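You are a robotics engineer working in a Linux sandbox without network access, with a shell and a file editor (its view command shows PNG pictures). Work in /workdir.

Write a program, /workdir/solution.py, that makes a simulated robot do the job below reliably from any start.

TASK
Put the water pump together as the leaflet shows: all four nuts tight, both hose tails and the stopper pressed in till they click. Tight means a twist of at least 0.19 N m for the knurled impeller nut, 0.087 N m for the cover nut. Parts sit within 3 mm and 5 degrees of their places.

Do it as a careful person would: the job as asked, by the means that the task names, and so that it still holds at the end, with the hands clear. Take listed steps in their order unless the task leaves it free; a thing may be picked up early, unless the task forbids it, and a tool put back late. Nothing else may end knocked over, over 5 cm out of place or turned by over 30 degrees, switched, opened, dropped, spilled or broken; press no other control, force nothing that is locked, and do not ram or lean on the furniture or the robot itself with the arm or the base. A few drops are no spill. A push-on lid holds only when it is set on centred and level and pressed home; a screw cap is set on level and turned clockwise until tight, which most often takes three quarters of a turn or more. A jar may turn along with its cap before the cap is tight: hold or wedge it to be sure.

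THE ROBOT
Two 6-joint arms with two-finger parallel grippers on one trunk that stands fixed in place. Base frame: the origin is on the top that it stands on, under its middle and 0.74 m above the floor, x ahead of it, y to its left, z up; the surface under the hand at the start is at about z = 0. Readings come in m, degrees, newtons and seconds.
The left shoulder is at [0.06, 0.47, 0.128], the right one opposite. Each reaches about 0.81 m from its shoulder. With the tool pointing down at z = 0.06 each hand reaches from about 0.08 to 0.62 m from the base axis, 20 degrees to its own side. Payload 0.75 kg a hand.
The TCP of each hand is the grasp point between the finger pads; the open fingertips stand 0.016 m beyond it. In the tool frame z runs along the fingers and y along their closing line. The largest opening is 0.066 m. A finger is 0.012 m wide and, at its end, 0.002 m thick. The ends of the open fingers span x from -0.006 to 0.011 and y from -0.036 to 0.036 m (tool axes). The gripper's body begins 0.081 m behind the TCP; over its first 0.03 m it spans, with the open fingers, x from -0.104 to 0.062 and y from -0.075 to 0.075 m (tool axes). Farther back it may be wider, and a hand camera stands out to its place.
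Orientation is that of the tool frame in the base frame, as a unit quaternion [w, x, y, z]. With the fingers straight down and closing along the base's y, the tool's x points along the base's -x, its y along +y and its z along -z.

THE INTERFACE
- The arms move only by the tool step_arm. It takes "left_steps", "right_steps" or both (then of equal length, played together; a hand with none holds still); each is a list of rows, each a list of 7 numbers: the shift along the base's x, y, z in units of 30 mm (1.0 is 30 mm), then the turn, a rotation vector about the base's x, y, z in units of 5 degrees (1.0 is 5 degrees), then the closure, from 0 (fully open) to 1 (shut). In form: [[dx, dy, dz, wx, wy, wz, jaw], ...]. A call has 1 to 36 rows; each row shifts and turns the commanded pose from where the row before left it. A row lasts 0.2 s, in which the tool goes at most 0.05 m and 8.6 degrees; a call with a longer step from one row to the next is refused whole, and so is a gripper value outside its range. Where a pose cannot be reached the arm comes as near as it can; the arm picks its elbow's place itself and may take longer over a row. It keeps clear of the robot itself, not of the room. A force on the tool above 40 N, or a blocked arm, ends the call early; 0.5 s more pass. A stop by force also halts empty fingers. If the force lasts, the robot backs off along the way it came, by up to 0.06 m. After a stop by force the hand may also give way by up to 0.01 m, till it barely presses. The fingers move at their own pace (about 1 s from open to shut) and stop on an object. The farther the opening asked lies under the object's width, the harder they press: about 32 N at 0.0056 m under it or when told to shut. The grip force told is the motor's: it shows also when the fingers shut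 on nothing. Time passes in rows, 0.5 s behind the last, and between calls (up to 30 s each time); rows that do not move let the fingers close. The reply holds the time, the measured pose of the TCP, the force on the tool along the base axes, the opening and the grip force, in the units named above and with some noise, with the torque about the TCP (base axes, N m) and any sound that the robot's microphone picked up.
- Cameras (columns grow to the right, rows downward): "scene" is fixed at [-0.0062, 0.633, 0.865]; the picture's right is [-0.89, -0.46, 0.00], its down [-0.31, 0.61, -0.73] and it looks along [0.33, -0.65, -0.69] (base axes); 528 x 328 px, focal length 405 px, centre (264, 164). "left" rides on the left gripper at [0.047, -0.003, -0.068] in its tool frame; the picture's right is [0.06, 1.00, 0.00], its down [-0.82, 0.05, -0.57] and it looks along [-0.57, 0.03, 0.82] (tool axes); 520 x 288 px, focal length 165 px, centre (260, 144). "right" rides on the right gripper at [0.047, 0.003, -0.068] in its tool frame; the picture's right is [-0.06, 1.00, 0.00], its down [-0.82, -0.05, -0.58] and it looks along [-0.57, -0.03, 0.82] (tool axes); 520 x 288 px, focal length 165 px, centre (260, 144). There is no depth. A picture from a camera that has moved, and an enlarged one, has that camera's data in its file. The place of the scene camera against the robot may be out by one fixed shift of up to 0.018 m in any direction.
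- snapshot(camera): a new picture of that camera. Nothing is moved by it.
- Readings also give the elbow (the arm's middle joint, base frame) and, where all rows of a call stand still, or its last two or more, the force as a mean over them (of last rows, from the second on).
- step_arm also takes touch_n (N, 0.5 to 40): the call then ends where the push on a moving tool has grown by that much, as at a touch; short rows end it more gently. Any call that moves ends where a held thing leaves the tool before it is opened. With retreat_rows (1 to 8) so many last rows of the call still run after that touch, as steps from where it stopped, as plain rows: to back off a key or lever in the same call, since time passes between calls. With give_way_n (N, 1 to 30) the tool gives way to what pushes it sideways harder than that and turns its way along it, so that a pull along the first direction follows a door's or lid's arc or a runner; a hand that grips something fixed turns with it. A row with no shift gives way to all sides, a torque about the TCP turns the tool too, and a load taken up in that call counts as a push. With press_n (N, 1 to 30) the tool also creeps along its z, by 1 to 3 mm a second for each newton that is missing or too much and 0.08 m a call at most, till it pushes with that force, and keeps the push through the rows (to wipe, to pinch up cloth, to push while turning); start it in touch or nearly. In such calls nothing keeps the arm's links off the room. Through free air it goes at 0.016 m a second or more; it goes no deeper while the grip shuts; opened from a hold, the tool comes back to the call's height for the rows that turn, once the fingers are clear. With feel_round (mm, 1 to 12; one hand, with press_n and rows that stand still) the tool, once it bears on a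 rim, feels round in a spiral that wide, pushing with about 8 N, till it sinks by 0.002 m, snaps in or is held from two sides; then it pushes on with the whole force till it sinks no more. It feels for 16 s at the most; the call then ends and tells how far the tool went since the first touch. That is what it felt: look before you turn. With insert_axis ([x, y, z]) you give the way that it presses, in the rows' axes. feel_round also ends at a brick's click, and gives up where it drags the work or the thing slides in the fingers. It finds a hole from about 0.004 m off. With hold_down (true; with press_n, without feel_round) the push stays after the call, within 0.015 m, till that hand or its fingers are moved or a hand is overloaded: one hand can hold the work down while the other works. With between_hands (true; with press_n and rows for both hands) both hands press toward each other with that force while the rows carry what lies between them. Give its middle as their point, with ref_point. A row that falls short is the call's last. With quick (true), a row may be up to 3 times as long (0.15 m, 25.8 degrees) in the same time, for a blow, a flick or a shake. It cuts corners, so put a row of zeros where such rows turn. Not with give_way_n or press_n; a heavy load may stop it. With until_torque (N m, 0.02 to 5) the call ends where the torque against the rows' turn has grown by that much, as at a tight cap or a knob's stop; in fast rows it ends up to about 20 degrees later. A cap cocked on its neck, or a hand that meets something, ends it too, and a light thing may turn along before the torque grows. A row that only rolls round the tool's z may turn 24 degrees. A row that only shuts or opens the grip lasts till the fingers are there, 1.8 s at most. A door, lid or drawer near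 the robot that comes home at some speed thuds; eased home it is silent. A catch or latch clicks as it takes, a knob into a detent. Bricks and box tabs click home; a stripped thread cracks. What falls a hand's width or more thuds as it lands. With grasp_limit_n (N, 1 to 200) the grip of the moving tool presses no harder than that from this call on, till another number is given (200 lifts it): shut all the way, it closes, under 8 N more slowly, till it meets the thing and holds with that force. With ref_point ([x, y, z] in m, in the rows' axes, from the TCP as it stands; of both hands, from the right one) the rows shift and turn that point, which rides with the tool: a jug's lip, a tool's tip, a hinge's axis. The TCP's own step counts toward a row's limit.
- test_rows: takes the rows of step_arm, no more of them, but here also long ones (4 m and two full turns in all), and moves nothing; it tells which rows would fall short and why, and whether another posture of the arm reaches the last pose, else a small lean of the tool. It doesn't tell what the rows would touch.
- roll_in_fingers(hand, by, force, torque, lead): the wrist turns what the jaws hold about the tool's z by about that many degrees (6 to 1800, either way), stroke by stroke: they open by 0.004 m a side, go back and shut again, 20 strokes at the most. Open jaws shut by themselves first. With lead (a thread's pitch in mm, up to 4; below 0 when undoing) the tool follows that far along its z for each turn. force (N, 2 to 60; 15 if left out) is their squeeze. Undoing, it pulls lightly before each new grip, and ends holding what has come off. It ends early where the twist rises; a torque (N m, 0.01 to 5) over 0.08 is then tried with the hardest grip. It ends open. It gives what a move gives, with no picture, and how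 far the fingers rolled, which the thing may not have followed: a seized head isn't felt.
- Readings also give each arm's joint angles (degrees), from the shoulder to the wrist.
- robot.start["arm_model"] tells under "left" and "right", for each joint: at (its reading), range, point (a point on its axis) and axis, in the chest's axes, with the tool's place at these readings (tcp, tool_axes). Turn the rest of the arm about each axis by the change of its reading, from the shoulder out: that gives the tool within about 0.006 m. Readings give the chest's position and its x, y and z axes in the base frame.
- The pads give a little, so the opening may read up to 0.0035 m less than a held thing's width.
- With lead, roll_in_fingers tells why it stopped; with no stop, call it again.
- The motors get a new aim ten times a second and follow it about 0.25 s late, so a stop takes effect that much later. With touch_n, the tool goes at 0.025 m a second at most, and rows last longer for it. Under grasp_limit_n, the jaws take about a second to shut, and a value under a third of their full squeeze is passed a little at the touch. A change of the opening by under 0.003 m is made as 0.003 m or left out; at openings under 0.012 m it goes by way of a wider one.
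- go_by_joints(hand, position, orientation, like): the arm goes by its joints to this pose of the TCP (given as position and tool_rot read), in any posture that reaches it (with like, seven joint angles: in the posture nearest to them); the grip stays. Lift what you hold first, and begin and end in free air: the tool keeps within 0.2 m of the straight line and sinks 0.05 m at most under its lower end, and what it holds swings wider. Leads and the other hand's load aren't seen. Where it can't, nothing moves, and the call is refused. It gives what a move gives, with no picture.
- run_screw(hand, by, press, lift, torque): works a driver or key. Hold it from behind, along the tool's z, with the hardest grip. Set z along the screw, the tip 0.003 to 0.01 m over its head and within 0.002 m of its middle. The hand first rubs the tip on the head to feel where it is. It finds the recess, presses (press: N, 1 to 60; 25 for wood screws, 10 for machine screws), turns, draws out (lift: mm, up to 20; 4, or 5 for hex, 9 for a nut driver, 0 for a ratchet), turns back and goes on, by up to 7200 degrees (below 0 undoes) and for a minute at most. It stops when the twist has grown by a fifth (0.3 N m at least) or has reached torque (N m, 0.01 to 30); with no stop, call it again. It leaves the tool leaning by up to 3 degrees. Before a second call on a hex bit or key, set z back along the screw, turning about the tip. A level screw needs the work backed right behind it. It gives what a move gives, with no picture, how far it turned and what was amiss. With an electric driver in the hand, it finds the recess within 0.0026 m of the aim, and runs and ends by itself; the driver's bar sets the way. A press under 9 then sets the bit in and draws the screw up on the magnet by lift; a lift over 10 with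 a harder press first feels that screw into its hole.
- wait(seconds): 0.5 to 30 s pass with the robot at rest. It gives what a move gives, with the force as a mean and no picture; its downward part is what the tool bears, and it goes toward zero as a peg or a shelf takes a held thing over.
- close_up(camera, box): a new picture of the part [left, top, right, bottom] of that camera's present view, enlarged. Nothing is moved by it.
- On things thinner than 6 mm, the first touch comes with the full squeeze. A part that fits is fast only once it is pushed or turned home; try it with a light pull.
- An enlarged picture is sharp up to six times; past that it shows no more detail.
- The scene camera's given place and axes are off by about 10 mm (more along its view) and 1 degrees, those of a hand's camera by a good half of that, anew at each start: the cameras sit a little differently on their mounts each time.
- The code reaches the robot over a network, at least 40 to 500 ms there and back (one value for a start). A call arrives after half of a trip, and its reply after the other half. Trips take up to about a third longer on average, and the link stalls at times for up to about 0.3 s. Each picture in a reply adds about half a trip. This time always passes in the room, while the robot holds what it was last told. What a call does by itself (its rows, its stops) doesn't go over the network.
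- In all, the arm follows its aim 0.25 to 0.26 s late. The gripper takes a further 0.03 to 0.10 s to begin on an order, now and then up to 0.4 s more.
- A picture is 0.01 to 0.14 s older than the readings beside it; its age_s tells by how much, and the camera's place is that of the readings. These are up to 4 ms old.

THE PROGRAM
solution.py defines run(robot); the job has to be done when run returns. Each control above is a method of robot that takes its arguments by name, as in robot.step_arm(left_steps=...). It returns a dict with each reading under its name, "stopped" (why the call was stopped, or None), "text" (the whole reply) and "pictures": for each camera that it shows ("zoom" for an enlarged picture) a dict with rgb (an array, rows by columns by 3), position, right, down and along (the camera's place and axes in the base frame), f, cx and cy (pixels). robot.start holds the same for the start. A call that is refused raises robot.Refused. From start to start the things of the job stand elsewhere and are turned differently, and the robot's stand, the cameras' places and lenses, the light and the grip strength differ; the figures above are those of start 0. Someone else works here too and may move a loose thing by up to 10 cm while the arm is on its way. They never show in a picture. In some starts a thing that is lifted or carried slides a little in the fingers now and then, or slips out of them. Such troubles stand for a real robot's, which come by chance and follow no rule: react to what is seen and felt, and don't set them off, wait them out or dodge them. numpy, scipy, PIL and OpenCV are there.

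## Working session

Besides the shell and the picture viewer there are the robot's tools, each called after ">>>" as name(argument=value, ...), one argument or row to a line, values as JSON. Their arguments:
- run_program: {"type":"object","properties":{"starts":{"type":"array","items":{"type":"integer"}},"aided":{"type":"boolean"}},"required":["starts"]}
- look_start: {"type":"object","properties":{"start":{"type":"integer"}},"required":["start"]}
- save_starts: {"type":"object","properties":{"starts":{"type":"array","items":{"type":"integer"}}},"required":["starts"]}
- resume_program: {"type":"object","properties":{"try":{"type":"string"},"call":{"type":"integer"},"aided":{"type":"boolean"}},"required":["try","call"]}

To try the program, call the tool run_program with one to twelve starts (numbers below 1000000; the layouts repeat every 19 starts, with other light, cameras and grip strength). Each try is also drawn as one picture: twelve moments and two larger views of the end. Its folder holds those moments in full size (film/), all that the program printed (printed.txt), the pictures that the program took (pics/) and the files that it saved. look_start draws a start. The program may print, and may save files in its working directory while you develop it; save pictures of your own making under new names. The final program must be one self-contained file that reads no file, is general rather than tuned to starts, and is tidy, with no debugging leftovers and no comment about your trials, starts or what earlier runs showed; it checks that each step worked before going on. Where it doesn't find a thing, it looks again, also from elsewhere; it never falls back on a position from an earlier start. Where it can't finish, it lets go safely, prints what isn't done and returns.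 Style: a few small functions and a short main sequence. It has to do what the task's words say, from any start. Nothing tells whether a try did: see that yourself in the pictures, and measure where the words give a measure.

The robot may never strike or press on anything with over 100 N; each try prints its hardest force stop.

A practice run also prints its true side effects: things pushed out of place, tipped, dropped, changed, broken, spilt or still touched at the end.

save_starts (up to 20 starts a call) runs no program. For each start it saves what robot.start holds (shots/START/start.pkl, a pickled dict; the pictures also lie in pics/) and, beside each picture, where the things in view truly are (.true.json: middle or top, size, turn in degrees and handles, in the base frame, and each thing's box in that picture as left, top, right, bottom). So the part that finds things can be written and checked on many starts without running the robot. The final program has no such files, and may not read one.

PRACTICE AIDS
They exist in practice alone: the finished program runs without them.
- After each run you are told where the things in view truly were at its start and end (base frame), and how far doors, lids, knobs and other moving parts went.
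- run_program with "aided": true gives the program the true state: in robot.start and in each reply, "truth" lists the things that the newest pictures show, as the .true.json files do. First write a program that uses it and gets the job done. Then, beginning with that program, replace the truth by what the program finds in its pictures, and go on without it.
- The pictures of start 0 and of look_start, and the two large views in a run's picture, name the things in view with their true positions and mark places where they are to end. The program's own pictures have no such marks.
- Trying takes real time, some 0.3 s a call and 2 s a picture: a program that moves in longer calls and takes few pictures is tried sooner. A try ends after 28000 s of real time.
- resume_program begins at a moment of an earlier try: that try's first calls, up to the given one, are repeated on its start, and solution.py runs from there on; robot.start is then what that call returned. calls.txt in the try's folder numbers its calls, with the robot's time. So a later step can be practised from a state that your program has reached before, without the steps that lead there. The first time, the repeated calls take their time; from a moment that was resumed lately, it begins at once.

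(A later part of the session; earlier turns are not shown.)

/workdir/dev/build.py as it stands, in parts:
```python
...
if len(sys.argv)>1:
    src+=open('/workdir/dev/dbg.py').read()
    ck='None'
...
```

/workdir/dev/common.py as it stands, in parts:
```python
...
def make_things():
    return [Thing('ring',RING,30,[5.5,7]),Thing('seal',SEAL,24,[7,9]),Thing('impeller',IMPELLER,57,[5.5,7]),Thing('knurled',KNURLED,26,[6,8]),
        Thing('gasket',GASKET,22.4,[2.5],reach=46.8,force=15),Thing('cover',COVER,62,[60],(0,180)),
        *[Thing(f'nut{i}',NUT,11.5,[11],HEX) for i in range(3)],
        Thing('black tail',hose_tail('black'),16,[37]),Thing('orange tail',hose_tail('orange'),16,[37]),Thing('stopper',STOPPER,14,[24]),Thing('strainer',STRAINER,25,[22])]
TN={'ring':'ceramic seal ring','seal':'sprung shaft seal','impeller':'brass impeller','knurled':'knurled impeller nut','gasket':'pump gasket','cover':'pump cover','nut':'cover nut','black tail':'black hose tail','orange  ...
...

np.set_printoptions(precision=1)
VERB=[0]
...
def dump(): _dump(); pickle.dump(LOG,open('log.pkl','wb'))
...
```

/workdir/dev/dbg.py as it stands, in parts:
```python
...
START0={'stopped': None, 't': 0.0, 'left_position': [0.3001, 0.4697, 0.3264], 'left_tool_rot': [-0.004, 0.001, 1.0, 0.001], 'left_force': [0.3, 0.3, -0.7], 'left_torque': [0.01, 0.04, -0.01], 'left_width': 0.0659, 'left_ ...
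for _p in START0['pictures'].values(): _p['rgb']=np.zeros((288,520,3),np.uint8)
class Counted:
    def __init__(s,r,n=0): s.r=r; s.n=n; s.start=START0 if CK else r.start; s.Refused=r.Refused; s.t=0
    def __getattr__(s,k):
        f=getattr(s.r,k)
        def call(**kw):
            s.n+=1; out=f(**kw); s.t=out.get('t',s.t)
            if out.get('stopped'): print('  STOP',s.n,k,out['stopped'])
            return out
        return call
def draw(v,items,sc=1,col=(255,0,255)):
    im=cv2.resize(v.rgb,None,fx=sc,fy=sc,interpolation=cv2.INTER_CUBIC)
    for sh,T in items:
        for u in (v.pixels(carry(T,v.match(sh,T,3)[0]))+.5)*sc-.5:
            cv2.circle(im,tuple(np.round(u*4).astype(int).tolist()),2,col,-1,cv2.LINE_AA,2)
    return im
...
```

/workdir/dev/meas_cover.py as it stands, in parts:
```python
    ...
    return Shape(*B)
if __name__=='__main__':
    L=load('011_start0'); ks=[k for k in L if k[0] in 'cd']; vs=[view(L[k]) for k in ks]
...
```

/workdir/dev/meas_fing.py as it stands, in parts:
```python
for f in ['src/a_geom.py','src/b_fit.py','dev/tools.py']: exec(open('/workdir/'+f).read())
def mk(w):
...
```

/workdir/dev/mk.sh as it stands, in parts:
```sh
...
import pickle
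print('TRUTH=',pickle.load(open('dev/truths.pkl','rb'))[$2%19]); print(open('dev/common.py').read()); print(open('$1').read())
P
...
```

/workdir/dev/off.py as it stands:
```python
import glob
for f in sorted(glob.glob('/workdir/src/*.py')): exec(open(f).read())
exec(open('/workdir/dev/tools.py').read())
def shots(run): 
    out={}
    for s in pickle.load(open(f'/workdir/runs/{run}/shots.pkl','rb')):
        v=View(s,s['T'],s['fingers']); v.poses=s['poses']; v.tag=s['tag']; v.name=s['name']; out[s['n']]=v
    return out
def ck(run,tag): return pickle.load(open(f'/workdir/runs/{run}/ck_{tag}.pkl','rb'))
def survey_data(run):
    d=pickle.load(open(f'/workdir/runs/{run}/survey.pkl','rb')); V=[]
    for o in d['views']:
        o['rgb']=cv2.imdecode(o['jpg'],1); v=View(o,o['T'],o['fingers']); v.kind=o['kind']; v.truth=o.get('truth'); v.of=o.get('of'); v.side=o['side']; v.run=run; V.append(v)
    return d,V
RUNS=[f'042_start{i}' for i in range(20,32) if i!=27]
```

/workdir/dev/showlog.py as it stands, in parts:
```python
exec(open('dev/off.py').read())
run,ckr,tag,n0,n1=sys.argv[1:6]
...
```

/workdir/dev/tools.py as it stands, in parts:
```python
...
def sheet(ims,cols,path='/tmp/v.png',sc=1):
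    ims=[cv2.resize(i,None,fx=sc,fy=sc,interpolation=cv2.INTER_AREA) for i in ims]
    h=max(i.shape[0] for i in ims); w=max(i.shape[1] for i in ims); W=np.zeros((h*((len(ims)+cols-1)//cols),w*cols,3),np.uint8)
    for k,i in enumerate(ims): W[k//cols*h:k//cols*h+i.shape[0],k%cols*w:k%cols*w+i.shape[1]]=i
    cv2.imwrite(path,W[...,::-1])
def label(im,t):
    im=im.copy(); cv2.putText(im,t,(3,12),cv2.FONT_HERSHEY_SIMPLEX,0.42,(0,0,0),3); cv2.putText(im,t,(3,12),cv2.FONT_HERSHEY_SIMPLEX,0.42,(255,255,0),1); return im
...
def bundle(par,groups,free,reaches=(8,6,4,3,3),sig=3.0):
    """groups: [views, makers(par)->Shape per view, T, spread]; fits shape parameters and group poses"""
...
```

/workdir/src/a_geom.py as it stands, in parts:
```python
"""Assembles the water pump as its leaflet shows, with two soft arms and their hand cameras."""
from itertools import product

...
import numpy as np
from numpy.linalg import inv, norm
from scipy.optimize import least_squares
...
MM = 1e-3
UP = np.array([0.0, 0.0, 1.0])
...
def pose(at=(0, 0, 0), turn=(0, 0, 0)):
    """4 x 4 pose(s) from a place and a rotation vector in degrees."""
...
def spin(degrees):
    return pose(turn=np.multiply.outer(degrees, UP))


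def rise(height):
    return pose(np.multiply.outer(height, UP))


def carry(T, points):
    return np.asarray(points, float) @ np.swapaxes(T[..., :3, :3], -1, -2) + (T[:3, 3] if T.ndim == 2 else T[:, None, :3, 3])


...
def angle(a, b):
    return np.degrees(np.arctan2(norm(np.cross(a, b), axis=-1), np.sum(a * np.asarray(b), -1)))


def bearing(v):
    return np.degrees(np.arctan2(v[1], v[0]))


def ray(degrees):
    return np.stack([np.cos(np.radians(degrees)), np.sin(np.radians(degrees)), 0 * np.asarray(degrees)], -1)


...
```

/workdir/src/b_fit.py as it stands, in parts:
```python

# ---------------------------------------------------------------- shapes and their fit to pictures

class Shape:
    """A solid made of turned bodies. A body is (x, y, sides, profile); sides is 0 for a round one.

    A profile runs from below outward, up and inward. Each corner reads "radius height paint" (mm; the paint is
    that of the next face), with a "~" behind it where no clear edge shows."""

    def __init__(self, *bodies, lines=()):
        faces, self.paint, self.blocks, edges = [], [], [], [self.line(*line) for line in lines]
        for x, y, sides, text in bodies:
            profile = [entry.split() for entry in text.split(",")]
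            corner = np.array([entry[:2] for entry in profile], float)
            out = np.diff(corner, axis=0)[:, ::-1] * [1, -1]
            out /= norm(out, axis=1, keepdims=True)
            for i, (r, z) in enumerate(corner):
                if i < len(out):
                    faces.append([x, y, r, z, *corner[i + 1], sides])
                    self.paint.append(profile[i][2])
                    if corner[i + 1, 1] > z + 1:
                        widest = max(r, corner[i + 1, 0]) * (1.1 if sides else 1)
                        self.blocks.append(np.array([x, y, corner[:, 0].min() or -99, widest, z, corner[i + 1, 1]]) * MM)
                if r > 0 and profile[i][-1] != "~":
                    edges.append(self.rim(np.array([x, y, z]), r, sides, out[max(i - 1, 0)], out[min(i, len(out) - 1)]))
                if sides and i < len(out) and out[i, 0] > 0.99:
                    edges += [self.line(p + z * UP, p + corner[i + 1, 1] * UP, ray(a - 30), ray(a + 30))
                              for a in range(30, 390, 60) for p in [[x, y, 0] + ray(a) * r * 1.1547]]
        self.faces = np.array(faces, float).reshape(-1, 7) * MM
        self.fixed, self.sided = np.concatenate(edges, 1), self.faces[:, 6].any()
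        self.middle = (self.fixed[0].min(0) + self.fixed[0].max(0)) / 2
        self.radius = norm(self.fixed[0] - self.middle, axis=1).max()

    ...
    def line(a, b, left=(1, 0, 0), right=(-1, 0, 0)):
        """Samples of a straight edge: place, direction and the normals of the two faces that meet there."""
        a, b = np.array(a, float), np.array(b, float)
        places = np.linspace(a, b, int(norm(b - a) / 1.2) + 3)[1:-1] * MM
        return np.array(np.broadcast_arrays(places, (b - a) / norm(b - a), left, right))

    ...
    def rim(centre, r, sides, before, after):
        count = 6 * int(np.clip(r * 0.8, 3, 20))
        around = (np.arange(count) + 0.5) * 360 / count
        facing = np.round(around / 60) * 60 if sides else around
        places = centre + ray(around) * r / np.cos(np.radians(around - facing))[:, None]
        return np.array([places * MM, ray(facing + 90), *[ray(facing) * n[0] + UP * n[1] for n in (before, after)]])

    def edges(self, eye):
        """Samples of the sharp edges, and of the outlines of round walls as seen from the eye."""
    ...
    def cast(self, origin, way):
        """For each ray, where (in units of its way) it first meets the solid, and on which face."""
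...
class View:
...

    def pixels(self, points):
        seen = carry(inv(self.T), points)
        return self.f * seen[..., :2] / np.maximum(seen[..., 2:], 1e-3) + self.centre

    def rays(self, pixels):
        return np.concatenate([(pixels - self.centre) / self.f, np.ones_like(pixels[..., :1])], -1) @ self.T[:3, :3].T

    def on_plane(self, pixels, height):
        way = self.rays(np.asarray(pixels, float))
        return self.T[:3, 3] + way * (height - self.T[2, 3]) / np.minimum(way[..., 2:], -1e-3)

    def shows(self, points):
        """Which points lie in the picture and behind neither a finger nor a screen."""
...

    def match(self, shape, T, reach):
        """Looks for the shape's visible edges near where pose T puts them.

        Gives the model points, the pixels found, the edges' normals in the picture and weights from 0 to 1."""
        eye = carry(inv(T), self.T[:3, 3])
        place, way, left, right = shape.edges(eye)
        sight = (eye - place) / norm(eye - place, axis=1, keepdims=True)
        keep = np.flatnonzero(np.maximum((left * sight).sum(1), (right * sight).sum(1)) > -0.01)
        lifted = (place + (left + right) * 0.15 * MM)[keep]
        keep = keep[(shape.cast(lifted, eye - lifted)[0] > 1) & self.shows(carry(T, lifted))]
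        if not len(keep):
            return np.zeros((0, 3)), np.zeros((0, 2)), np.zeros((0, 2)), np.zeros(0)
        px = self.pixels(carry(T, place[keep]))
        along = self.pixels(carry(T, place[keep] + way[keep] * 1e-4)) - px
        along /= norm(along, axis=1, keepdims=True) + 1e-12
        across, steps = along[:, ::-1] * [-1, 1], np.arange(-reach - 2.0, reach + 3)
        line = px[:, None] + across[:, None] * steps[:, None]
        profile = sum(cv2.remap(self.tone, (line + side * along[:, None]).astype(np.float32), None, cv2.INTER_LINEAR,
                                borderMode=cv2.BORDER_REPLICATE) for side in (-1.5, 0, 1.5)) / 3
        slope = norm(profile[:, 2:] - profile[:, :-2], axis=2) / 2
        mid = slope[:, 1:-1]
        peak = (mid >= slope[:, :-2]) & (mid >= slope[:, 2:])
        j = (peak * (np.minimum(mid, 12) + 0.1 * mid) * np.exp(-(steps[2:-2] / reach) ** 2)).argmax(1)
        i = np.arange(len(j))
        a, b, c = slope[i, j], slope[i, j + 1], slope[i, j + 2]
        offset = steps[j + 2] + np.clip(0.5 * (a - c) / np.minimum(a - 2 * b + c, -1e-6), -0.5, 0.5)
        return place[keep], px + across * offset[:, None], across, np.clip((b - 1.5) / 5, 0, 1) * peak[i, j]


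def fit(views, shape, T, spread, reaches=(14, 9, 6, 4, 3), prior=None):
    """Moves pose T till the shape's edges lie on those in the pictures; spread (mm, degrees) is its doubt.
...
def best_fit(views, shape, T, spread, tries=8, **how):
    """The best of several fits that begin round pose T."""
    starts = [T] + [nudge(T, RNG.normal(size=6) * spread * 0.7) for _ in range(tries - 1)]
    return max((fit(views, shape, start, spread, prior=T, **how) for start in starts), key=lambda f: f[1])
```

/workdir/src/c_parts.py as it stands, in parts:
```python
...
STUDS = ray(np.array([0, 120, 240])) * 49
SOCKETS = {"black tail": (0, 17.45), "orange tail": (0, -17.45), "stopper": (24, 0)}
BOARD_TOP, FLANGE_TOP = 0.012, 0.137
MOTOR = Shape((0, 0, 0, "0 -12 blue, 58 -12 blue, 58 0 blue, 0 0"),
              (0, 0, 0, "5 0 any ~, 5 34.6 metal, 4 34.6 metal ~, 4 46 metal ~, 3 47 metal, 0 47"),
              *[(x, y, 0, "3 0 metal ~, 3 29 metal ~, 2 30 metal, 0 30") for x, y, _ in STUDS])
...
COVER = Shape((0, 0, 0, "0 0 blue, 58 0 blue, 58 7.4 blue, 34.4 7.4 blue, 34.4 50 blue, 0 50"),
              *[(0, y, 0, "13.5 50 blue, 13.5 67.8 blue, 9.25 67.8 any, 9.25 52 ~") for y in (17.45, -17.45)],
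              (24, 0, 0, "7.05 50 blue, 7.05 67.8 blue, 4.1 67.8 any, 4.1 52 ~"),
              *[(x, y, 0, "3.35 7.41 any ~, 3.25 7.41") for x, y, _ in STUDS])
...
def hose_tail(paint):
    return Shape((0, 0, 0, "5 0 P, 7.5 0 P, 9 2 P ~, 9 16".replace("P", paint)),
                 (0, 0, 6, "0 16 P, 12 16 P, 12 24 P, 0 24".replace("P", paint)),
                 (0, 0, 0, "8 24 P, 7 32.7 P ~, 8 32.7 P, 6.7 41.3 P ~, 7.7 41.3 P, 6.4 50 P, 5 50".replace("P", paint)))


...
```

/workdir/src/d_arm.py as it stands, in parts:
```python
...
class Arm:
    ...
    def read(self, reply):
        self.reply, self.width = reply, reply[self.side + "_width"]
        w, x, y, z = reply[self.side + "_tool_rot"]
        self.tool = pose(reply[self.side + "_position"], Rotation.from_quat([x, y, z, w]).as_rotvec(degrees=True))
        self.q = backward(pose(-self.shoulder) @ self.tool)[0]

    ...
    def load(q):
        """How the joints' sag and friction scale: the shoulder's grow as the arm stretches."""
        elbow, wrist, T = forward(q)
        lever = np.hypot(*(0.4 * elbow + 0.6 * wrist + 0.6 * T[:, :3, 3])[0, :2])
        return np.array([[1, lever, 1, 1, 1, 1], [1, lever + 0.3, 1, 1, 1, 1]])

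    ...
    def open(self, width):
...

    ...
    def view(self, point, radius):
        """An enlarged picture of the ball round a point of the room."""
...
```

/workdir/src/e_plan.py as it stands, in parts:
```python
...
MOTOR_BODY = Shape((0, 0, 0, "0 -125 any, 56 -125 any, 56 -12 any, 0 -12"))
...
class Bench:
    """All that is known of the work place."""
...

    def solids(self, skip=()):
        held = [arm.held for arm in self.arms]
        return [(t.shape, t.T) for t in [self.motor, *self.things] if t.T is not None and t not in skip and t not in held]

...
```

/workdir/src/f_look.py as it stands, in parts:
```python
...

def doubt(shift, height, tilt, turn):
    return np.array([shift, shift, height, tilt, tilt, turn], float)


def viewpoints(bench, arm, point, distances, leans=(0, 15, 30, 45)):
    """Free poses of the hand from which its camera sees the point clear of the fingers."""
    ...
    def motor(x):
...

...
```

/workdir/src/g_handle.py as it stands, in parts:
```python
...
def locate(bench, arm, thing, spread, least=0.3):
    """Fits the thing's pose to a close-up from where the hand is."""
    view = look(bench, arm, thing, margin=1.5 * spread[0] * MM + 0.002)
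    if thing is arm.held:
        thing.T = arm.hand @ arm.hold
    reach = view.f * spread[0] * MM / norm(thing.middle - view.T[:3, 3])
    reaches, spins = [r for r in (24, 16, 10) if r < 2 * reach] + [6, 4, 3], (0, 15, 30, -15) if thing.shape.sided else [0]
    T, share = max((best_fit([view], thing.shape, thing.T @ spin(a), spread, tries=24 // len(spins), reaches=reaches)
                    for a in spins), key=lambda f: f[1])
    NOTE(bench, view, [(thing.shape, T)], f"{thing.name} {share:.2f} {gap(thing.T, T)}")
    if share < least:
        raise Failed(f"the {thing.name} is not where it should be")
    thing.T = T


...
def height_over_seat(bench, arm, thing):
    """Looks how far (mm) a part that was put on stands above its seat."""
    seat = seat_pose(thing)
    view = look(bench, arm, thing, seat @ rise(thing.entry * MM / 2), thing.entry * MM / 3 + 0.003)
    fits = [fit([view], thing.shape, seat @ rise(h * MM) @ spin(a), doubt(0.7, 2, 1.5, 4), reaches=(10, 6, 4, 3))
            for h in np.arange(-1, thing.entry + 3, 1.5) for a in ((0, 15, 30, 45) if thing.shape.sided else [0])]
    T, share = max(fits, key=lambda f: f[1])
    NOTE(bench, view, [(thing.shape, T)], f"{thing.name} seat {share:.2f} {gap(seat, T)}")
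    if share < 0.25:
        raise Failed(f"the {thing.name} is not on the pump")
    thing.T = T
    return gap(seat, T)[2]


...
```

View /tmp/v.png

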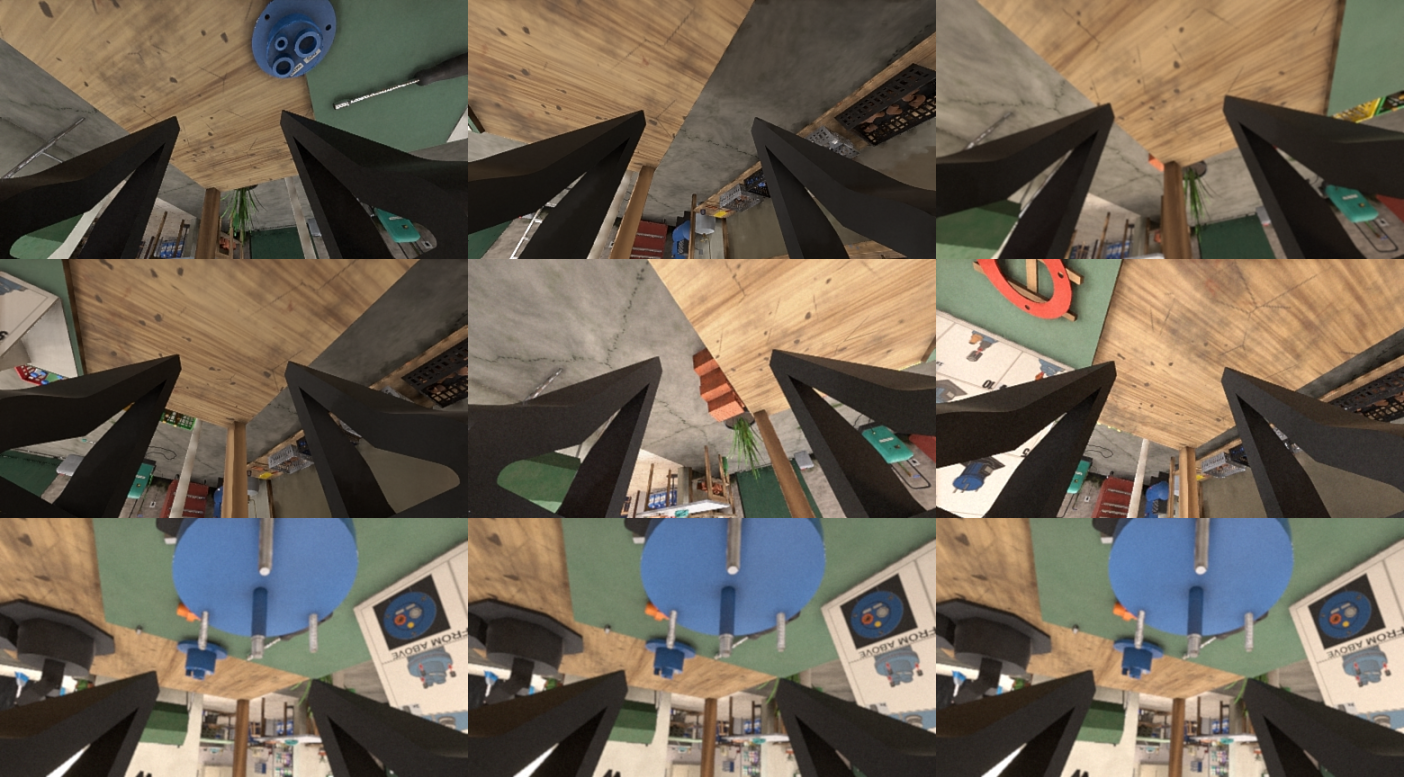

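```bash
cd /workdir && python - <<'E'
s=open('src/b_fit.py').read()
old=s[s.index("    def match(self"):s.index("        line = px[:, None]")]
new='''    def outline(self, shape, T):
        """Samples of the shape's edges that show at pose T: their places, their pixels and the normals there."""
        eye = carry(inv(T), self.T[:3, 3])
        place, way, left, right = shape.edges(eye)
        sight = (eye - place) / norm(eye - place, axis=1, keepdims=True)
        keep = np.flatnonzero(np.maximum((left * sight).sum(1), (right * sight).sum(1)) > -0.01)
        lifted = (place + (left + right) * 0.15 * MM)[keep]
        keep = keep[(shape.cast(lifted, eye - lifted)[0] > 1) & self.shows(carry(T, lifted))]
        px = self.pixels(carry(T, place[keep]))
        along = self.pixels(carry(T, place[keep] + way[keep] * 1e-4)) - px
        return place[keep], px, along[:, ::-1] * [-1, 1] / (norm(along, axis=1, keepdims=True) + 1e-12)

    def match(self, shape, T, reach):
        """Looks for the shape's edges near where pose T puts them.

        Gives the model points, the pixels found, the edges' normals in the picture and weights from 0 to 1."""
        place, px, across = self.outline(shape, T)
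        if not len(place):
            return place, px, across, np.zeros(0)
        along, steps = across[:, ::-1] * [1, -1], np.arange(-reach - 2.0, reach + 3)
'''
s=s.replace(old,new).replace("return place[keep], px + across * offset","return place, px + across * offset")
s=s.replace('''    def pixels(self, points):''','''    @cached_property
    def tints(self):
        """For each pixel, the number of the nearest of the TINTS; board and table give the white balance."""
        r, g, b = np.log(cv2.GaussianBlur(self.rgb, (0, 0), 1).astype(np.float32) + 8).transpose(2, 0, 1)
        hue, known = np.dstack([g - (r + b) / 2, (r - b) / 2]), np.array(list(TINTS.values()), np.float32)
        tints = ((hue[::4, ::4, None] - known) ** 2).sum(3).argmin(2)
        ground = tints <= WOOD
        if ground.mean() > 0.1:
            hue -= np.median((hue[::4, ::4] - known[tints])[ground], 0)
        return ((hue[:, :, None] - known) ** 2).sum(3).argmin(2)

    def pixels(self, points):''')
s=s.replace("# ---------------------------------------------------------------- shapes and their fit to pictures\n","""# ---------------------------------------------------------------- shapes and their fit to pictures

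# A tint is (greenness, warmth). A paint tells how well each tint agrees with it; bare metal mirrors the ground.
TINTS = {"board": (0.17, 0.04), "wood": (0.05, 0.27), "grey": (0, 0.04), "blue": (0, -0.28), "red": (-0.28, 0.5),
         "orange": (0.05, 0.62), "brass": (0.25, 0.52), "yellow": (0.48, 0.68)}
BOARD, WOOD, GREY, BLUE, RED = range(5)
PAINTS = {"metal": (0.6, 0.6, 1, 0.2, 0, 0, 0, 0), "black": (0.2, 0.4, 1, 0.1, 0, 0, 0, 0), "white": (0, 0, 1, 0, 0, 0, 0, 0),
          "blue": (0, 0, 0.3, 1, 0, 0, 0, 0), "red": (0, 0, 0, 0, 1, 0.3, 0, 0), "orange": (0, 0.2, 0, 0, 0.5, 1, 0.6, 0.2),
          "brass": (0.1, 0.4, 0.1, 0, 0, 0.7, 1, 0.8), "yellow": (0, 0, 0, 0, 0, 0.1, 0.7, 1), "any": (0.8,) * 8}
""")
s+='''

def scan(view, shape, poses, reach):
    """Slides the shape's outline at each pose over the picture, by up to so many pixels.

    Gives (score, shift in pixels) for each pose."""
    size = view.f * shape.radius / norm(carry(poses[0], shape.middle) - view.T[:3, 3])
    scale = min(1, 24 / size)
    small = cv2.resize(view.tone, None, fx=scale, fy=scale, interpolation=cv2.INTER_AREA)
    dx, dy = (cv2.Sobel(small, cv2.CV_32F, *order) / 8 for order in ((1, 0), (0, 1)))
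    whole, reach, maps = np.sqrt((dx * dx + dy * dy).sum(2)) + 1e-6, int(reach * scale) + 1, []
    for c, s, _ in ray(np.arange(8) * 22.5):
        part = norm(float(c) * dx + float(s) * dy, axis=2)
        strength = cv2.dilate(np.clip((whole - 2) / 10, 0, 1) * (part / whole) ** 8, np.ones((2, 2)))
        maps.append(np.pad(cv2.GaussianBlur(strength, (0, 0), 0.7), reach))
    windows, results = sliding_window_view(np.array(maps), (2 * reach + 1,) * 2, (1, 2)), []
    for T in poses:
        _, px, across = view.outline(shape, T)
        step = len(px) // 150 + 1
        x, y = np.clip(np.round((px[::step] + 0.5) * scale), 0, np.array(small.shape[1::-1]) - 1).astype(int).T
        score = windows[np.round(bearing(across[::step].T) / 22.5).astype(int) % 8, y, x].sum(0) / max(len(x), 30)
        results.append((score.max(), (np.array(np.unravel_index(score.argmax(), score.shape))[::-1] - reach) / scale))
    return results


def likeness(view, shape, T, blob):
    """How well the colours agree with the shape's paints at pose T, and how much of the blob it covers."""
    px = view.pixels(carry(T, shape.fixed[0]))
    low, high = np.clip([px.min(0), px.max(0)], 0, view.size - 1)
    grid = np.stack(np.meshgrid(*np.linspace(low, high, 40).T), -1).reshape(-1, 2)
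    depth, face = shape.cast(carry(inv(T), view.T[:3, 3]), view.rays(grid) @ T[:3, :3])
    on = np.flatnonzero(depth < np.inf)
    on = on[view.shows(view.T[:3, 3] + view.rays(grid[on]) * depth[on, None])]
    if len(on) < 100:
        return 0, 0
    (x, y), paint = np.round(grid[on]).astype(int).T, np.array(shape.paint)[face[on]]
    agreement = np.array([PAINTS[name] for name in shape.paint])[face[on], view.tints[y, x]]
    light = view.tone[y, x].mean(1) / np.median(view.tone[::8, ::8])
    agreement *= np.where(paint == "black", np.clip(3.6 - 3 * light, 0, 1), np.where(paint == "white", np.clip(4 * light - 3, 0, 1), 1))
    return agreement.mean(), min(1, blob[y, x].sum() * np.prod(high - low) / 39 ** 2 / blob.sum())
'''
open('src/b_fit.py','w').write(s)
s=open('src/a_geom.py').read()
s=s.replace("from itertools import product","from functools import cached_property\nfrom itertools import product").replace("from numpy.linalg import inv, norm","from numpy.lib.stride_tricks import sliding_window_view\nfrom numpy.linalg import inv, norm")
open('src/a_geom.py','w').write(s)
s=open('src/c_parts.py').read()
s=s.replace('"5 0 P, 7.5 0 P, 9 2 P ~, 9 16"','"0 0 P, 7.5 0 P, 9 2 P ~, 9 16"').replace("6.4 50 P, 5 50","6.4 50 P, 4.5 50 any, 0 50")
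open('src/c_parts.py','w').write(s)
E
cat > src/f_find.py <<'E'

# ---------------------------------------------------------------- telling what a picture shows

def doubt(shift, height, tilt, turn):
    return np.array([shift, shift, height, tilt, tilt, turn], float)


def blobs(view, height, least=30):
    """The patches of at least so many square mm that are neither ground nor known: (place on that level, mask)."""
    px = np.stack(np.meshgrid(*[np.arange(0, n, 4) + 1.5 for n in view.size]), -1)
    free = view.shows(view.on_plane(px.reshape(-1, 2), height)).reshape(px.shape[:2])
    free = cv2.resize(cv2.erode(free.astype(np.uint8), np.ones((3, 3))), view.size, interpolation=cv2.INTER_NEAREST)
    found = []
    for tints in ([GREY], [BLUE], [RED], range(RED + 1, len(TINTS))):
        mask = cv2.morphologyEx(np.isin(view.tints, tints) * free, cv2.MORPH_OPEN, np.ones((3, 3)))
        count, labels, stats, centres = cv2.connectedComponentsWithStats(cv2.morphologyEx(mask, cv2.MORPH_CLOSE, np.ones((5, 5))))
        for i in range(1, count):
            place = view.on_plane(centres[i], height)
            area = stats[i, 4] * (carry(inv(view.T), place)[2] / view.f / MM) ** 2
            if area > least:
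                found.append((place, labels == i, area))
    return found


def sharpness(view, blob):
    """How abrupt the blob's border is: things have sharp outlines, stains in the wood have none."""
    border = cv2.morphologyEx(blob.astype(np.uint8), cv2.MORPH_GRADIENT, np.ones((3, 3))) > 0
    spans = [(cv2.dilate(view.tone, np.ones((n, n))) - cv2.erode(view.tone, np.ones((n, n)))).max(2)[border] for n in (4, 11)]
    return np.percentile(spans[0], 75), np.percentile(spans[0] / (spans[1] + 1), 75)


def resting_poses(bench, thing, view, pixel):
    """The ways in which the thing may rest so that its middle shows at this pixel."""
    shape, poses = thing.shape, []
    inside, outward = bench.board_edge(view.on_plane(pixel, BOARD_TOP + 0.008))
    at_edge = abs(inside) < shape.radius + 0.012
    for tilt in thing.tilts:
        yaws = np.arange(0, 360, 10) if tilt == 90 or shape is COVER else [0]
        level = [spin(yaw) @ pose(turn=[0, tilt, 0]) @ spin(roll) for yaw in yaws for roll in thing.rolls]
        ways = [(0, floor) for floor in (0, BOARD_TOP) if at_edge or (floor > 0) == (inside > 0)]
        ways += [(slope, 0) for slope in ([18] if tilt == 90 else (11, 22, 35, 50)) if at_edge and np.sin(np.radians(slope)) * shape.radius < 0.022]
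        for R, (slope, floor) in product(level, ways):
            T = pose(turn=np.cross(UP, outward) * slope) @ R @ pose(-shape.middle)
            poses.append(pose(view.on_plane(pixel, floor - carry(T, shape.fixed[0])[:, 2].min())) @ T)
    return np.array(poses)


def recognise(view, thing, poses, blob, reach, spread):
    """The best (score, pose) of the thing among poses that are slid by up to so many pixels, and then fitted."""
    shape, results = thing.shape, []
    scanned = scan(view, shape, poses, reach)
    for i in np.argsort([-score for score, _ in scanned])[:10]:
        middle = carry(poses[i], shape.middle)
        T = pose(view.on_plane(view.pixels(middle) + scanned[i][1], middle[2]) - middle) @ poses[i]
        T, share = fit([view], shape, T, spread, reaches=(9, 6, 4, 3))
        paint, covered = likeness(view, shape, T, blob)
        results.append((share * paint * covered ** 0.5, T, share, paint, covered))
    return max(results, key=lambda result: result[0])
E
python - <<'E'
s=open('/workdir/src/f_look.py').read()
s=s.replace('''def doubt(shift, height, tilt, turn):
    return np.array([shift, shift, height, tilt, tilt, turn], float)


''','')
open('/workdir/src/f_look.py','w').write(s)
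s=open('/workdir/src/e_plan.py').read()
s=s.replace('''    def solids(self''','''    def board_edge(self, point):
        """How far the point lies inside the board's nearest edge, and which way is out there."""
        T, middle, half = self.board
        local = (carry(inv(T), point) - middle)[:2]
        axis = np.argmin(half[:2] - np.abs(local))
        return half[axis] - abs(local[axis]), T[:3, axis] * np.sign(local[axis])

    def solids(self''')
open('/workdir/src/e_plan.py','w').write(s)
E
cat > dev/evalfind.py <<'E'
exec(open('dev/off.py').read())
exec(open('dev/dbg.py').read().split('class Counted')[0])
class R: start=START0
src=open('dev/common.py').read(); exec(src[src.index('HEX='):src.index('np.set_printoptions(precision=1)')])
def kinds():
    K=[t for t in make_things() if t.name not in('nut1','nut2')]
    for t in K:
        t.tilts={'gasket':(0,),'cover':(0,),'knurled':(0,90),'nut0':(0,90),'black tail':(90,),'orange tail':(90,),'stopper':(90,180),'impeller':(0,180)}.get(t.name,(0,90,180))
        t.rolls=(0,30) if 'tail' in t.name else (0,)
    return K
def job(r):
    d,V=survey_data(r); b=Bench(R); b.motor.T=b.site=d['motor']; b.board=(b.site,(0.145,0,-0.131),(0.275,0.35,0.006)); K=kinds(); out=[]
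    for vi,v in enumerate(V):
        if v.kind!='near' or v.of['name']=='nut driver': continue
        c=np.array(v.of['centre']); rad=max(v.of['size'])/2; v.screens=[(MOTOR,b.motor.T),(MOTOR_BODY,b.motor.T)]
        if angle(v.T[:3,3]-c,UP)>45 or not v.shows(c+ray(np.arange(0,360,45))*rad).all(): continue
        t0=time.time(); B=[x for x in blobs(v,0.02) if norm((x[0]-c)[:2])<rad+0.008]
        if not B: out.append(dict(r=r,vi=vi,of=v.of,res=None)); continue
        place,blob,area=max(B,key=lambda x:x[2]); res={}; px=v.pixels(place)
        for t in K:
            tint=np.bincount(v.tints[blob]).argmax()
            if max(PAINTS[p][tint] for p in t.shape.paint if p!='any')<.6: continue
            res[t.name]=recognise(v,t,resting_poses(b,t,v,px),blob,v.f*(0.006+t.shape.radius*.35)/norm(place-v.T[:3,3]),doubt(3,2,5,8))
        out.append(dict(r=r,vi=vi,of=v.of,res=res,area=area,sharp=sharpness(v,blob),dt=time.time()-t0))
    return out
if __name__=='__main__':
    cv2.setNumThreads(1)
    from multiprocessing import Pool
    O=sum(Pool(2).map(job,RUNS,1),[]); pickle.dump(O,open('/tmp/O.pkl','wb'))
E
cat > dev/repfind.py <<'E'
__name__='x'; exec(open('dev/evalfind.py').read())
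import collections
O=pickle.load(open('/tmp/O.pkl','rb')); K={t.name:t for t in kinds()}; back={v:(k if k!='nut' else 'nut0') for k,v in TN.items()}
by=collections.defaultdict(list); bad=[]
for o in O:
    n=back[o['of']['name']]
    if not o['res'] or n not in o['res']: print('none',o['r'],o['vi'],n); bad.append((o,None)); continue
    s,T,*rest=o['res'][n]; other=max([(x[0],k) for k,x in o['res'].items() if k!=n],default=(0,''))
    e=(carry(T,K[n].shape.middle)-o['of']['centre'])*1e3; tilt=angle(T[:3,2],UP); dt=tilt-o['of']['tilt']
    if n in('nut0','knurled'): dt=min(tilt,180-tilt)-o['of']['tilt']
    by[n].append([s,*rest,other[0],norm(e[:2]),e[2],abs(dt),o['area'],*o['sharp'],o['dt']])
    if s<other[0]*1.1 or norm(e)>7 or abs(dt)>12: print(o['r'],o['vi'],n,round(s,2),np.array(rest),'vs',round(other[0],2),other[1],e.round(0),round(dt)); bad.append((o,n))
print('score share paint cover other exy ez dtilt area sharp sharp time')
for n,L in by.items():
    print(f'{n:12s}',len(L),np.median(L,0).round(2).tolist(),'min',np.min(L,0).round(2)[[0,8,9,10]].tolist())
ims=[]
for o,n in bad[:15]:
    v=survey_data(o['r'])[1][o['vi']]; ims.append(label(draw(v,[(K[n].shape,o['res'][n][1])] if n else [])[:,110:410],f"{o['r'][-2:]} {o['vi']} {n}"))
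if ims: sheet(ims,5,sc=0.9)
E
export OMP_NUM_THREADS=1; time python dev/evalfind.py && python dev/repfind.py
```

```text
042_start20 55 impeller 0.53 [0.55 0.99 0.96] vs 0.11 stopper [  0.  -2. -13.] 179
042_start21 11 black tail 0.32 [0.38 0.87 0.98] vs 0.3 knurled [-5. -0. -1.] 2
042_start21 20 black tail 0.34 [0.41 0.82 0.97] vs 0.35 nut0 [-5. -1.  0.] 1
042_start22 3 stopper 0.57 [0.69 0.86 0.94] vs 0.07 impeller [7. 2. 3.] 1
042_start22 9 stopper 0.66 [0.82 0.85 0.89] vs 0.07 impeller [7. 3. 1.] 0
042_start22 17 nut0 0.72 [0.74 0.98 0.97] vs 0.25 strainer [ 5.  6. -1.] -1
042_start22 25 nut0 0.56 [0.68 0.83 0.98] vs 0.39 strainer [ 3.  6. -1.] 0
042_start22 37 black tail 0.44 [0.51 0.92 0.92] vs 0.37 knurled [  0.   4. -11.] 1
042_start22 39 black tail 0.37 [0.47 0.85 0.85] vs 0.27 knurled [  4.   2. -14.] 1
042_start22 42 strainer 0.35 [0.39 0.9  0.98] vs 0.35 knurled [-1.  5. -2.] 1
042_start22 47 strainer 0.56 [0.6  0.93 0.99] vs 0.29 knurled [-1.  5. -3.] 180
042_start22 53 seal 0.67 [0.73 0.95 0.94] vs 0.63 knurled [-1.  3.  0.] 1
042_start23 3 black tail 0.38 [0.45 0.89 0.9 ] vs 0.26 knurled [ 10.   2. -10.] 2
042_start23 11 nut0 0.59 [0.73 0.84 0.93] vs 0.11 knurled [ 7.  3. -2.] -4
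042_start23 12 nut0 0.79 [0.86 0.94 0.96] vs 0.14 knurled [ 7.  4. -1.] 0
042_start23 16 stopper 0.71 [0.79 0.93 0.93] vs 0.06 impeller [ 6.  4. -1.] 0
042_start23 18 nut0 0.59 [0.71 0.83 0.99] vs 0.22 strainer [ 7.  4. -1.] 0
042_start23 19 nut0 0.63 [0.78 0.81 1.  ] vs 0.19 strainer [ 7.  5. -1.] -1
042_start23 26 stopper 0.8 [0.87 0.94 0.95] vs 0.04 impeller [ 7.  3. -1.] -1
042_start23 30 nut0 0.88 [0.9  1.   0.98] vs 0.14 strainer [ 6.  5. -1.] -1
042_start23 37 strainer 0.49 [0.52 0.95 0.98] vs 0.28 seal [ 5.  3. -3.] 180
042_start23 39 nut0 0.8 [0.85 0.96 0.96] vs 0.14 strainer [ 6.  4. -1.] 0
042_start23 41 strainer 0.55 [0.57 0.95 0.99] vs 0.26 seal [ 5.  3. -3.] 180
042_start23 46 seal 0.66 [0.73 0.9  0.99] vs 0.4 strainer [ 6.  4. -1.] 0
042_start24 37 strainer 0.76 [0.78 0.99 0.99] vs 0.39 knurled [ 3. -0. -2.] 179
042_start25 15 black tail 0.41 [0.45 0.93 0.96] vs 0.4 strainer [ 1.  1. -4.] 1
042_start25 25 strainer 0.45 [0.52 0.86 1.  ] vs 0.31 knurled [ 2. -1. -4.] 180
042_start26 7 orange tail 0.43 [0.5  0.97 0.78] vs 0.05 impeller [ -6.   2. -12.] 2
042_start26 26 black tail 0.37 [0.42 0.92 0.94] vs 0.3 knurled [-8.  2. -5.] 3
042_start26 32 knurled 0.61 [0.67 0.93 0.95] vs 0.27 strainer [-7.  0.  2.] 1
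042_start26 48 strainer 0.61 [0.8  0.77 1.  ] vs 0.39 knurled [-8.  0. -2.] 0
042_start26 60 impeller 0.63 [0.65 0.99 0.96] vs 0.08 orange tail [ -7.   0. -13.] 168
042_start28 12 orange tail 0.28 [0.54 0.58 0.8 ] vs 0.08 impeller [  3.   1. -14.] 0
042_start28 29 seal 0.39 [0.52 0.74 1.  ] vs 0.38 nut0 [2. 2. 0.] -2
042_start28 38 strainer 0.7 [0.72 0.97 0.99] vs 0.43 seal [ 2.  2. -1.] 178
042_start28 56 impeller 0.48 [0.59 0.84 0.96] vs 0.13 stopper [  4.  -0. -11.] 172
042_start29 9 orange tail 0.41 [0.48 0.96 0.79] vs 0.09 impeller [  5.   1. -13.] 1
042_start29 53 strainer 0.55 [0.61 0.9  0.99] vs 0.29 seal [ 3.  2. -3.] 180
042_start30 48 impeller 0.43 [0.52 0.84 1.  ] vs 0.14 stopper [-4.  3. -8.] 147
042_start30 53 seal 0.69 [0.74 0.94 0.95] vs 0.59 knurled [-6.  7.  0.] 1
042_start30 56 seal 0.71 [0.79 0.91 0.98] vs 0.4 knurled [-6.  7. -1.] 0
042_start31 6 orange tail 0.35 [0.4  0.95 0.85] vs 0.07 impeller [ 7. -2.  2.] -5
score share paint cover other exy ez dtilt area sharp sharp time
nut0         52 [0.67, 0.78, 0.85, 0.97, 0.2, 3.48, -1.2, 0.58, 145.5, 75.43, 0.84, 1.11] min [0.47, 92.48, 32.19, 0.68]
stopper      16 [0.76, 0.87, 0.91, 0.95, 0.04, 4.46, 0.32, 0.51, 375.85, 69.18, 0.74, 0.36] min [0.57, 317.64, 45.75, 0.63]
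orange tail  11 [0.39, 0.48, 0.96, 0.9, 0.07, 4.95, -0.04, 1.94, 1042.66, 70.23, 0.75, 0.56] min [0.28, 609.41, 62.46, 0.67]
seal         19 [0.7, 0.76, 0.93, 0.98, 0.52, 4.67, 0.14, 0.61, 607.56, 68.66, 0.83, 1.07] min [0.39, 255.36, 46.04, 0.62]
black tail   15 [0.38, 0.45, 0.87, 0.96, 0.28, 4.62, -0.34, 1.51, 858.32, 30.81, 0.66, 1.29] min [0.32, 648.37, 25.29, 0.52]
strainer     12 [0.55, 0.61, 0.91, 0.99, 0.32, 4.05, -1.84, 178.57, 622.31, 54.99, 0.75, 1.01] min [0.35, 505.19, 35.63, 0.68]
ring         12 [0.82, 0.88, 0.96, 0.98, 0.58, 4.72, -0.18, 0.2, 653.48, 69.0, 0.76, 1.26] min [0.76, 563.3, 51.71, 0.67]
knurled      15 [0.68, 0.76, 0.92, 0.96, 0.35, 2.07, 1.54, 0.61, 520.62, 75.21, 0.85, 1.2] min [0.61, 260.89, 52.57, 0.72]
impeller     11 [0.5, 0.55, 0.92, 0.99, 0.13, 3.89, -1.66, 7.62, 2433.73, 69.24, 0.68, 0.78] min [0.42, 1960.32, 46.12, 0.56]
gasket       2 [0.59, 0.61, 0.98, 0.95, 0.0, 4.67, -3.78, 2.21, 7076.06, 71.34, 0.78, 0.08] min [0.58, 6469.86, 67.6, 0.74]
cover        2 [0.79, 0.84, 0.95, 1.0, 0.0, 2.37, 1.0, 0.29, 9618.6, 68.16, 0.81, 0.5] min [0.77, 9449.62, 60.94, 0.79]
real	1m30.924s
user	2m56.740s
sys	0m0.738s
```

```bash
cd /workdir && cat > /tmp/t.py <<'E'
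__name__='x'; exec(open('dev/evalfind.py').read())
O=pickle.load(open('/tmp/O.pkl','rb')); K={t.name:t for t in kinds()}; ims=[]
for n,cnt in (('orange tail',4),('strainer',4)):
    L=[o for o in O if o['of']['name']==TN[n]]
    L=sorted(L,key=lambda o:-o['of']['tilt']-o['res'][n][0])[:cnt] if n!='strainer' else sorted(L,key=lambda o:-o['of']['tilt'])[:cnt]
    for o in L:
        v=survey_data(o['r'])[1][o['vi']]; T=o['res'][n][1]; c=v.pixels(carry(T,K[n].shape.middle))*2
        im=draw(v,[(K[n].shape,T)],2); x,y=np.clip(c.astype(int)-180,0,[1040-360,576-360]); ims.append(im[y:y+360,x:x+360])
sheet(ims,4)
E
python /tmp/t.py
```

```text
(no output)
```

View /tmp/v.png

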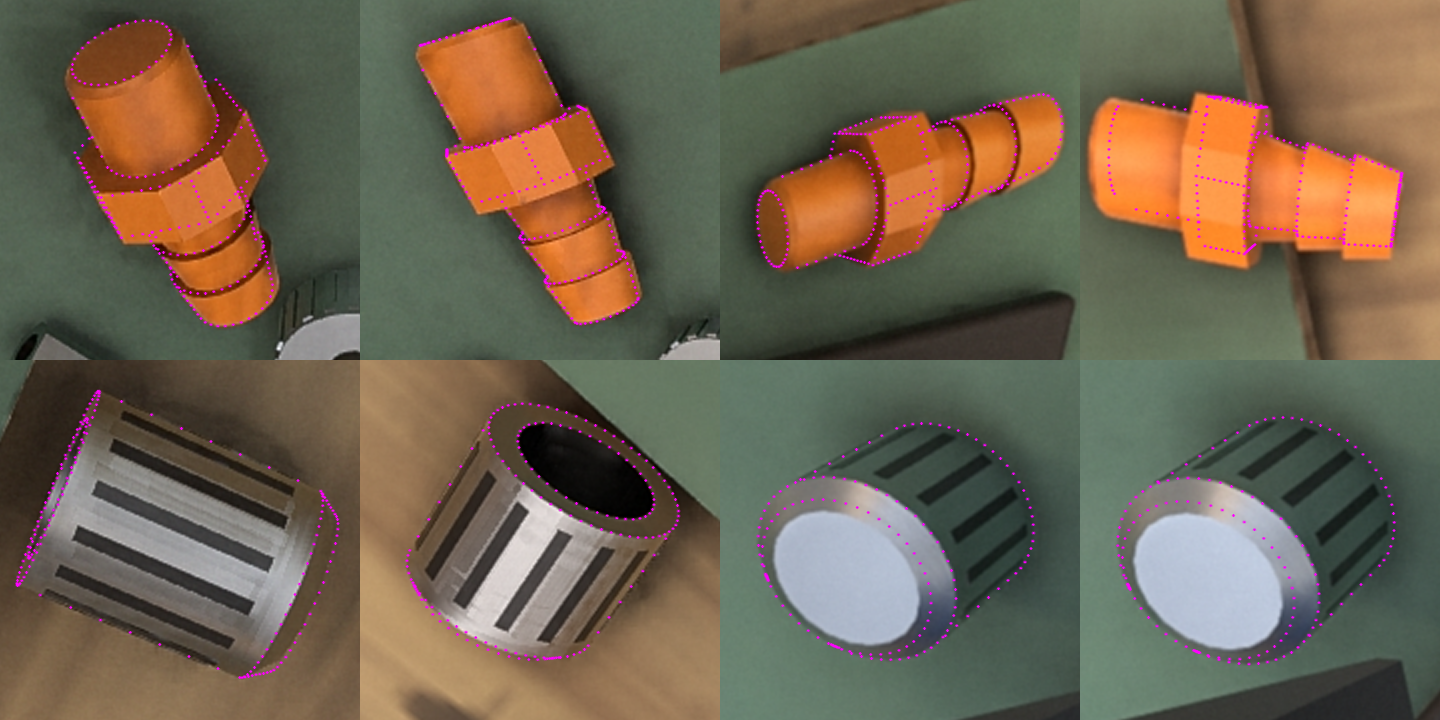

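```bash
cd /workdir && python - <<'E'
s=open('src/b_fit.py').read()
s=s.replace("widest = max(r, corner[i + 1, 0]) * (1.1 if sides else 1)","widest = max(r, corner[i + 1, 0]) * (1.1 if sides else 1)")
s=s.replace("""                    edges += [self.line(p + z * UP, p + corner[i + 1, 1] * UP, ray(a - 30), ray(a + 30))
                              for a in range(30, 390, 60) for p in [[x, y, 0] + ray(a) * r * 1.1547]]
""","""                    half = 180 / sides
                    for a in np.arange(half, 360, 2 * half):
                        foot = [x, y, z] + ray(a) * r / np.cos(np.radians(half))
                        edges.append(self.line(foot, foot + (corner[i + 1, 1] - z) * UP, ray(a - half), ray(a + half)))
""")
s=s.replace("""        count = 6 * int(np.clip(r * 0.8, 3, 20))
""","""        count = 24 * int(np.clip(r * 0.25, 1, 5))
""").replace("np.round(around / 60) * 60 if sides","np.round(around / 360 * sides) * 360 / sides if sides")
s=s.replace("self.fixed, self.sided = np.concatenate(edges, 1), self.faces[:, 6].any()","""self.fixed, sides = np.concatenate(edges, 1), max([body[2] for body in bodies], default=0)
        self.rolls = np.arange(0, 360 / sides, 15) if sides else [0]""")
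open('src/b_fit.py','w').write(s)
s=open('src/g_handle.py').read()
s=s.replace("(0, 15, 30, -15) if thing.shape.sided else [0]","thing.shape.rolls").replace("((0, 15, 30, 45) if thing.shape.sided else [0])","thing.shape.rolls")
open('src/g_handle.py','w').write(s)
E
cat > /tmp/t.py <<'E'
__name__='x'; exec(open('dev/evalfind.py').read())
K={t.name:t for t in kinds()}; O=pickle.load(open('/tmp/O.pkl','rb')); D={r:survey_data(r)[1] for r in RUNS}
def tail(p): return Shape((0,0,0,"0 0 orange, {r0} 0 orange, {r1} {c} orange ~, {r1} {h1}".format(**p)),(0,0,8,"0 {h1} orange, {af} {h1} orange, {af} {h2} orange, 0 {h2}".format(**p)),
   (0,0,0,"{a} {h2} orange, {b} {z1} orange ~, {c1} {z1} orange, {b2} {z2} orange ~, {c2} {z2} orange, {t} 50 orange, {bore} 50 any, 0 50".format(**p)))
def strainer(p): return Shape((0,0,0,"{bore} 0 metal, 12.5 0 metal, 12.5 {h} metal, {r} 32 metal, 0 32".format(**p)))
def stopper(p): return Shape((0,0,0,"0 0 yellow, {r0} 0 yellow, {r1} {c} yellow ~, {r1} {h} yellow, 7 {h} yellow, 7 30 yellow, 0 30".format(**p)))
def go(n,mk,par,free,rolls):
    G=[]
    for o in O:
        if o['of']['name']!=TN[n]: continue
        v=D[o['r']][o['vi']]; T=o['res'][n][1]; sh=mk(par)
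        if n=='strainer' and o['of']['tilt']==0 and T[2,2]<0: T=T@rise(.032)@pose(turn=[180,0,0])
        T,s=max((best_fit([v],sh,T@spin(a),doubt(2,6,5,5),tries=8,reaches=(12,8,6,4,3)) for a in rolls),key=lambda f:f[1])
        G.append([[v],[mk],T,doubt(5,10,8,8)])
    for _ in range(2): par,rms=bundle(par,G,free,reaches=(6,4,3,3),sig=.5)
    sh=mk(par); print(n,rp(par),np.array(rms),np.array([fit(g[0],sh,g[2],doubt(1,1,1,1),reaches=(3,))[1] for g in G]))
    return [(g[0][0],sh,g[2]) for g in G[:4]]
I=[]
p=dict(r0=7.6,r1=9,c=1.5,h1=16,h2=24,af=12.5,a=8,b=7,z1=32.7,c1=8,b2=7,z2=41.3,c2=8,t=7,bore=4.5); I+=go('orange tail',tail,p,[k for k in p if k!='af'],(0,11,22,33))
p=dict(bore=8.3,h=29,r=9.4); I+=go('strainer',strainer,p,list(p),(0,))
p=dict(r0=3,r1=4,c=1.5,h=16); I+=go('stopper',stopper,p,list(p),(0,))
ims=[]
for v,sh,T in I:
    c=v.pixels(carry(T,sh.middle))*2; im=draw(v,[(sh,T)],2); x,y=np.clip(c.astype(int)-170,0,[1040-340,576-340]); ims.append(im[y:y+340,x:x+340])
sheet(ims,4,sc=.9)
E
python /tmp/t.py
```

```text
orange tail {'r0': 7.932, 'r1': 9.188, 'c': 1.5, 'h1': 15.926, 'h2': 26.152, 'af': 12.5, 'a': 8.534, 'b': 7.176, 'z1': 33.984, 'c1': 8.457, 'b2': 7.186, 'z2': 41.953, 'c2': 8.485, 't': 6.98, 'bore': 4.782} [0.39 0.4  0.3  0.37 0.35 0.37 0.32 0.37 0.31 0.33 0.41] [0.84 0.87 0.92 0.87 0.9  0.87 0.9  0.88 0.92 0.9  0.79]
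strainer {'bore': 8.819, 'h': 28.885, 'r': 9.025} [0.39 0.37 0.58 0.41 0.33 0.43 0.6  0.27 0.45 0.27 0.33 0.3 ] [0.77 0.78 0.69 0.75 0.8  0.76 0.65 0.86 0.72 0.92 0.83 0.8 ]
stopper {'r0': 2.834, 'r1': 4.064, 'c': 1.5, 'h': 15.827} [0.36 0.65 0.33 0.4  0.29 0.19 0.27 0.3  0.31 0.26 0.38 0.28 0.42 0.4  0.24 0.32] [0.89 0.7  0.9  0.79 0.93 0.96 0.93 0.92 0.92 0.95 0.88 0.94 0.84 0.83 0.96 0.91]
```

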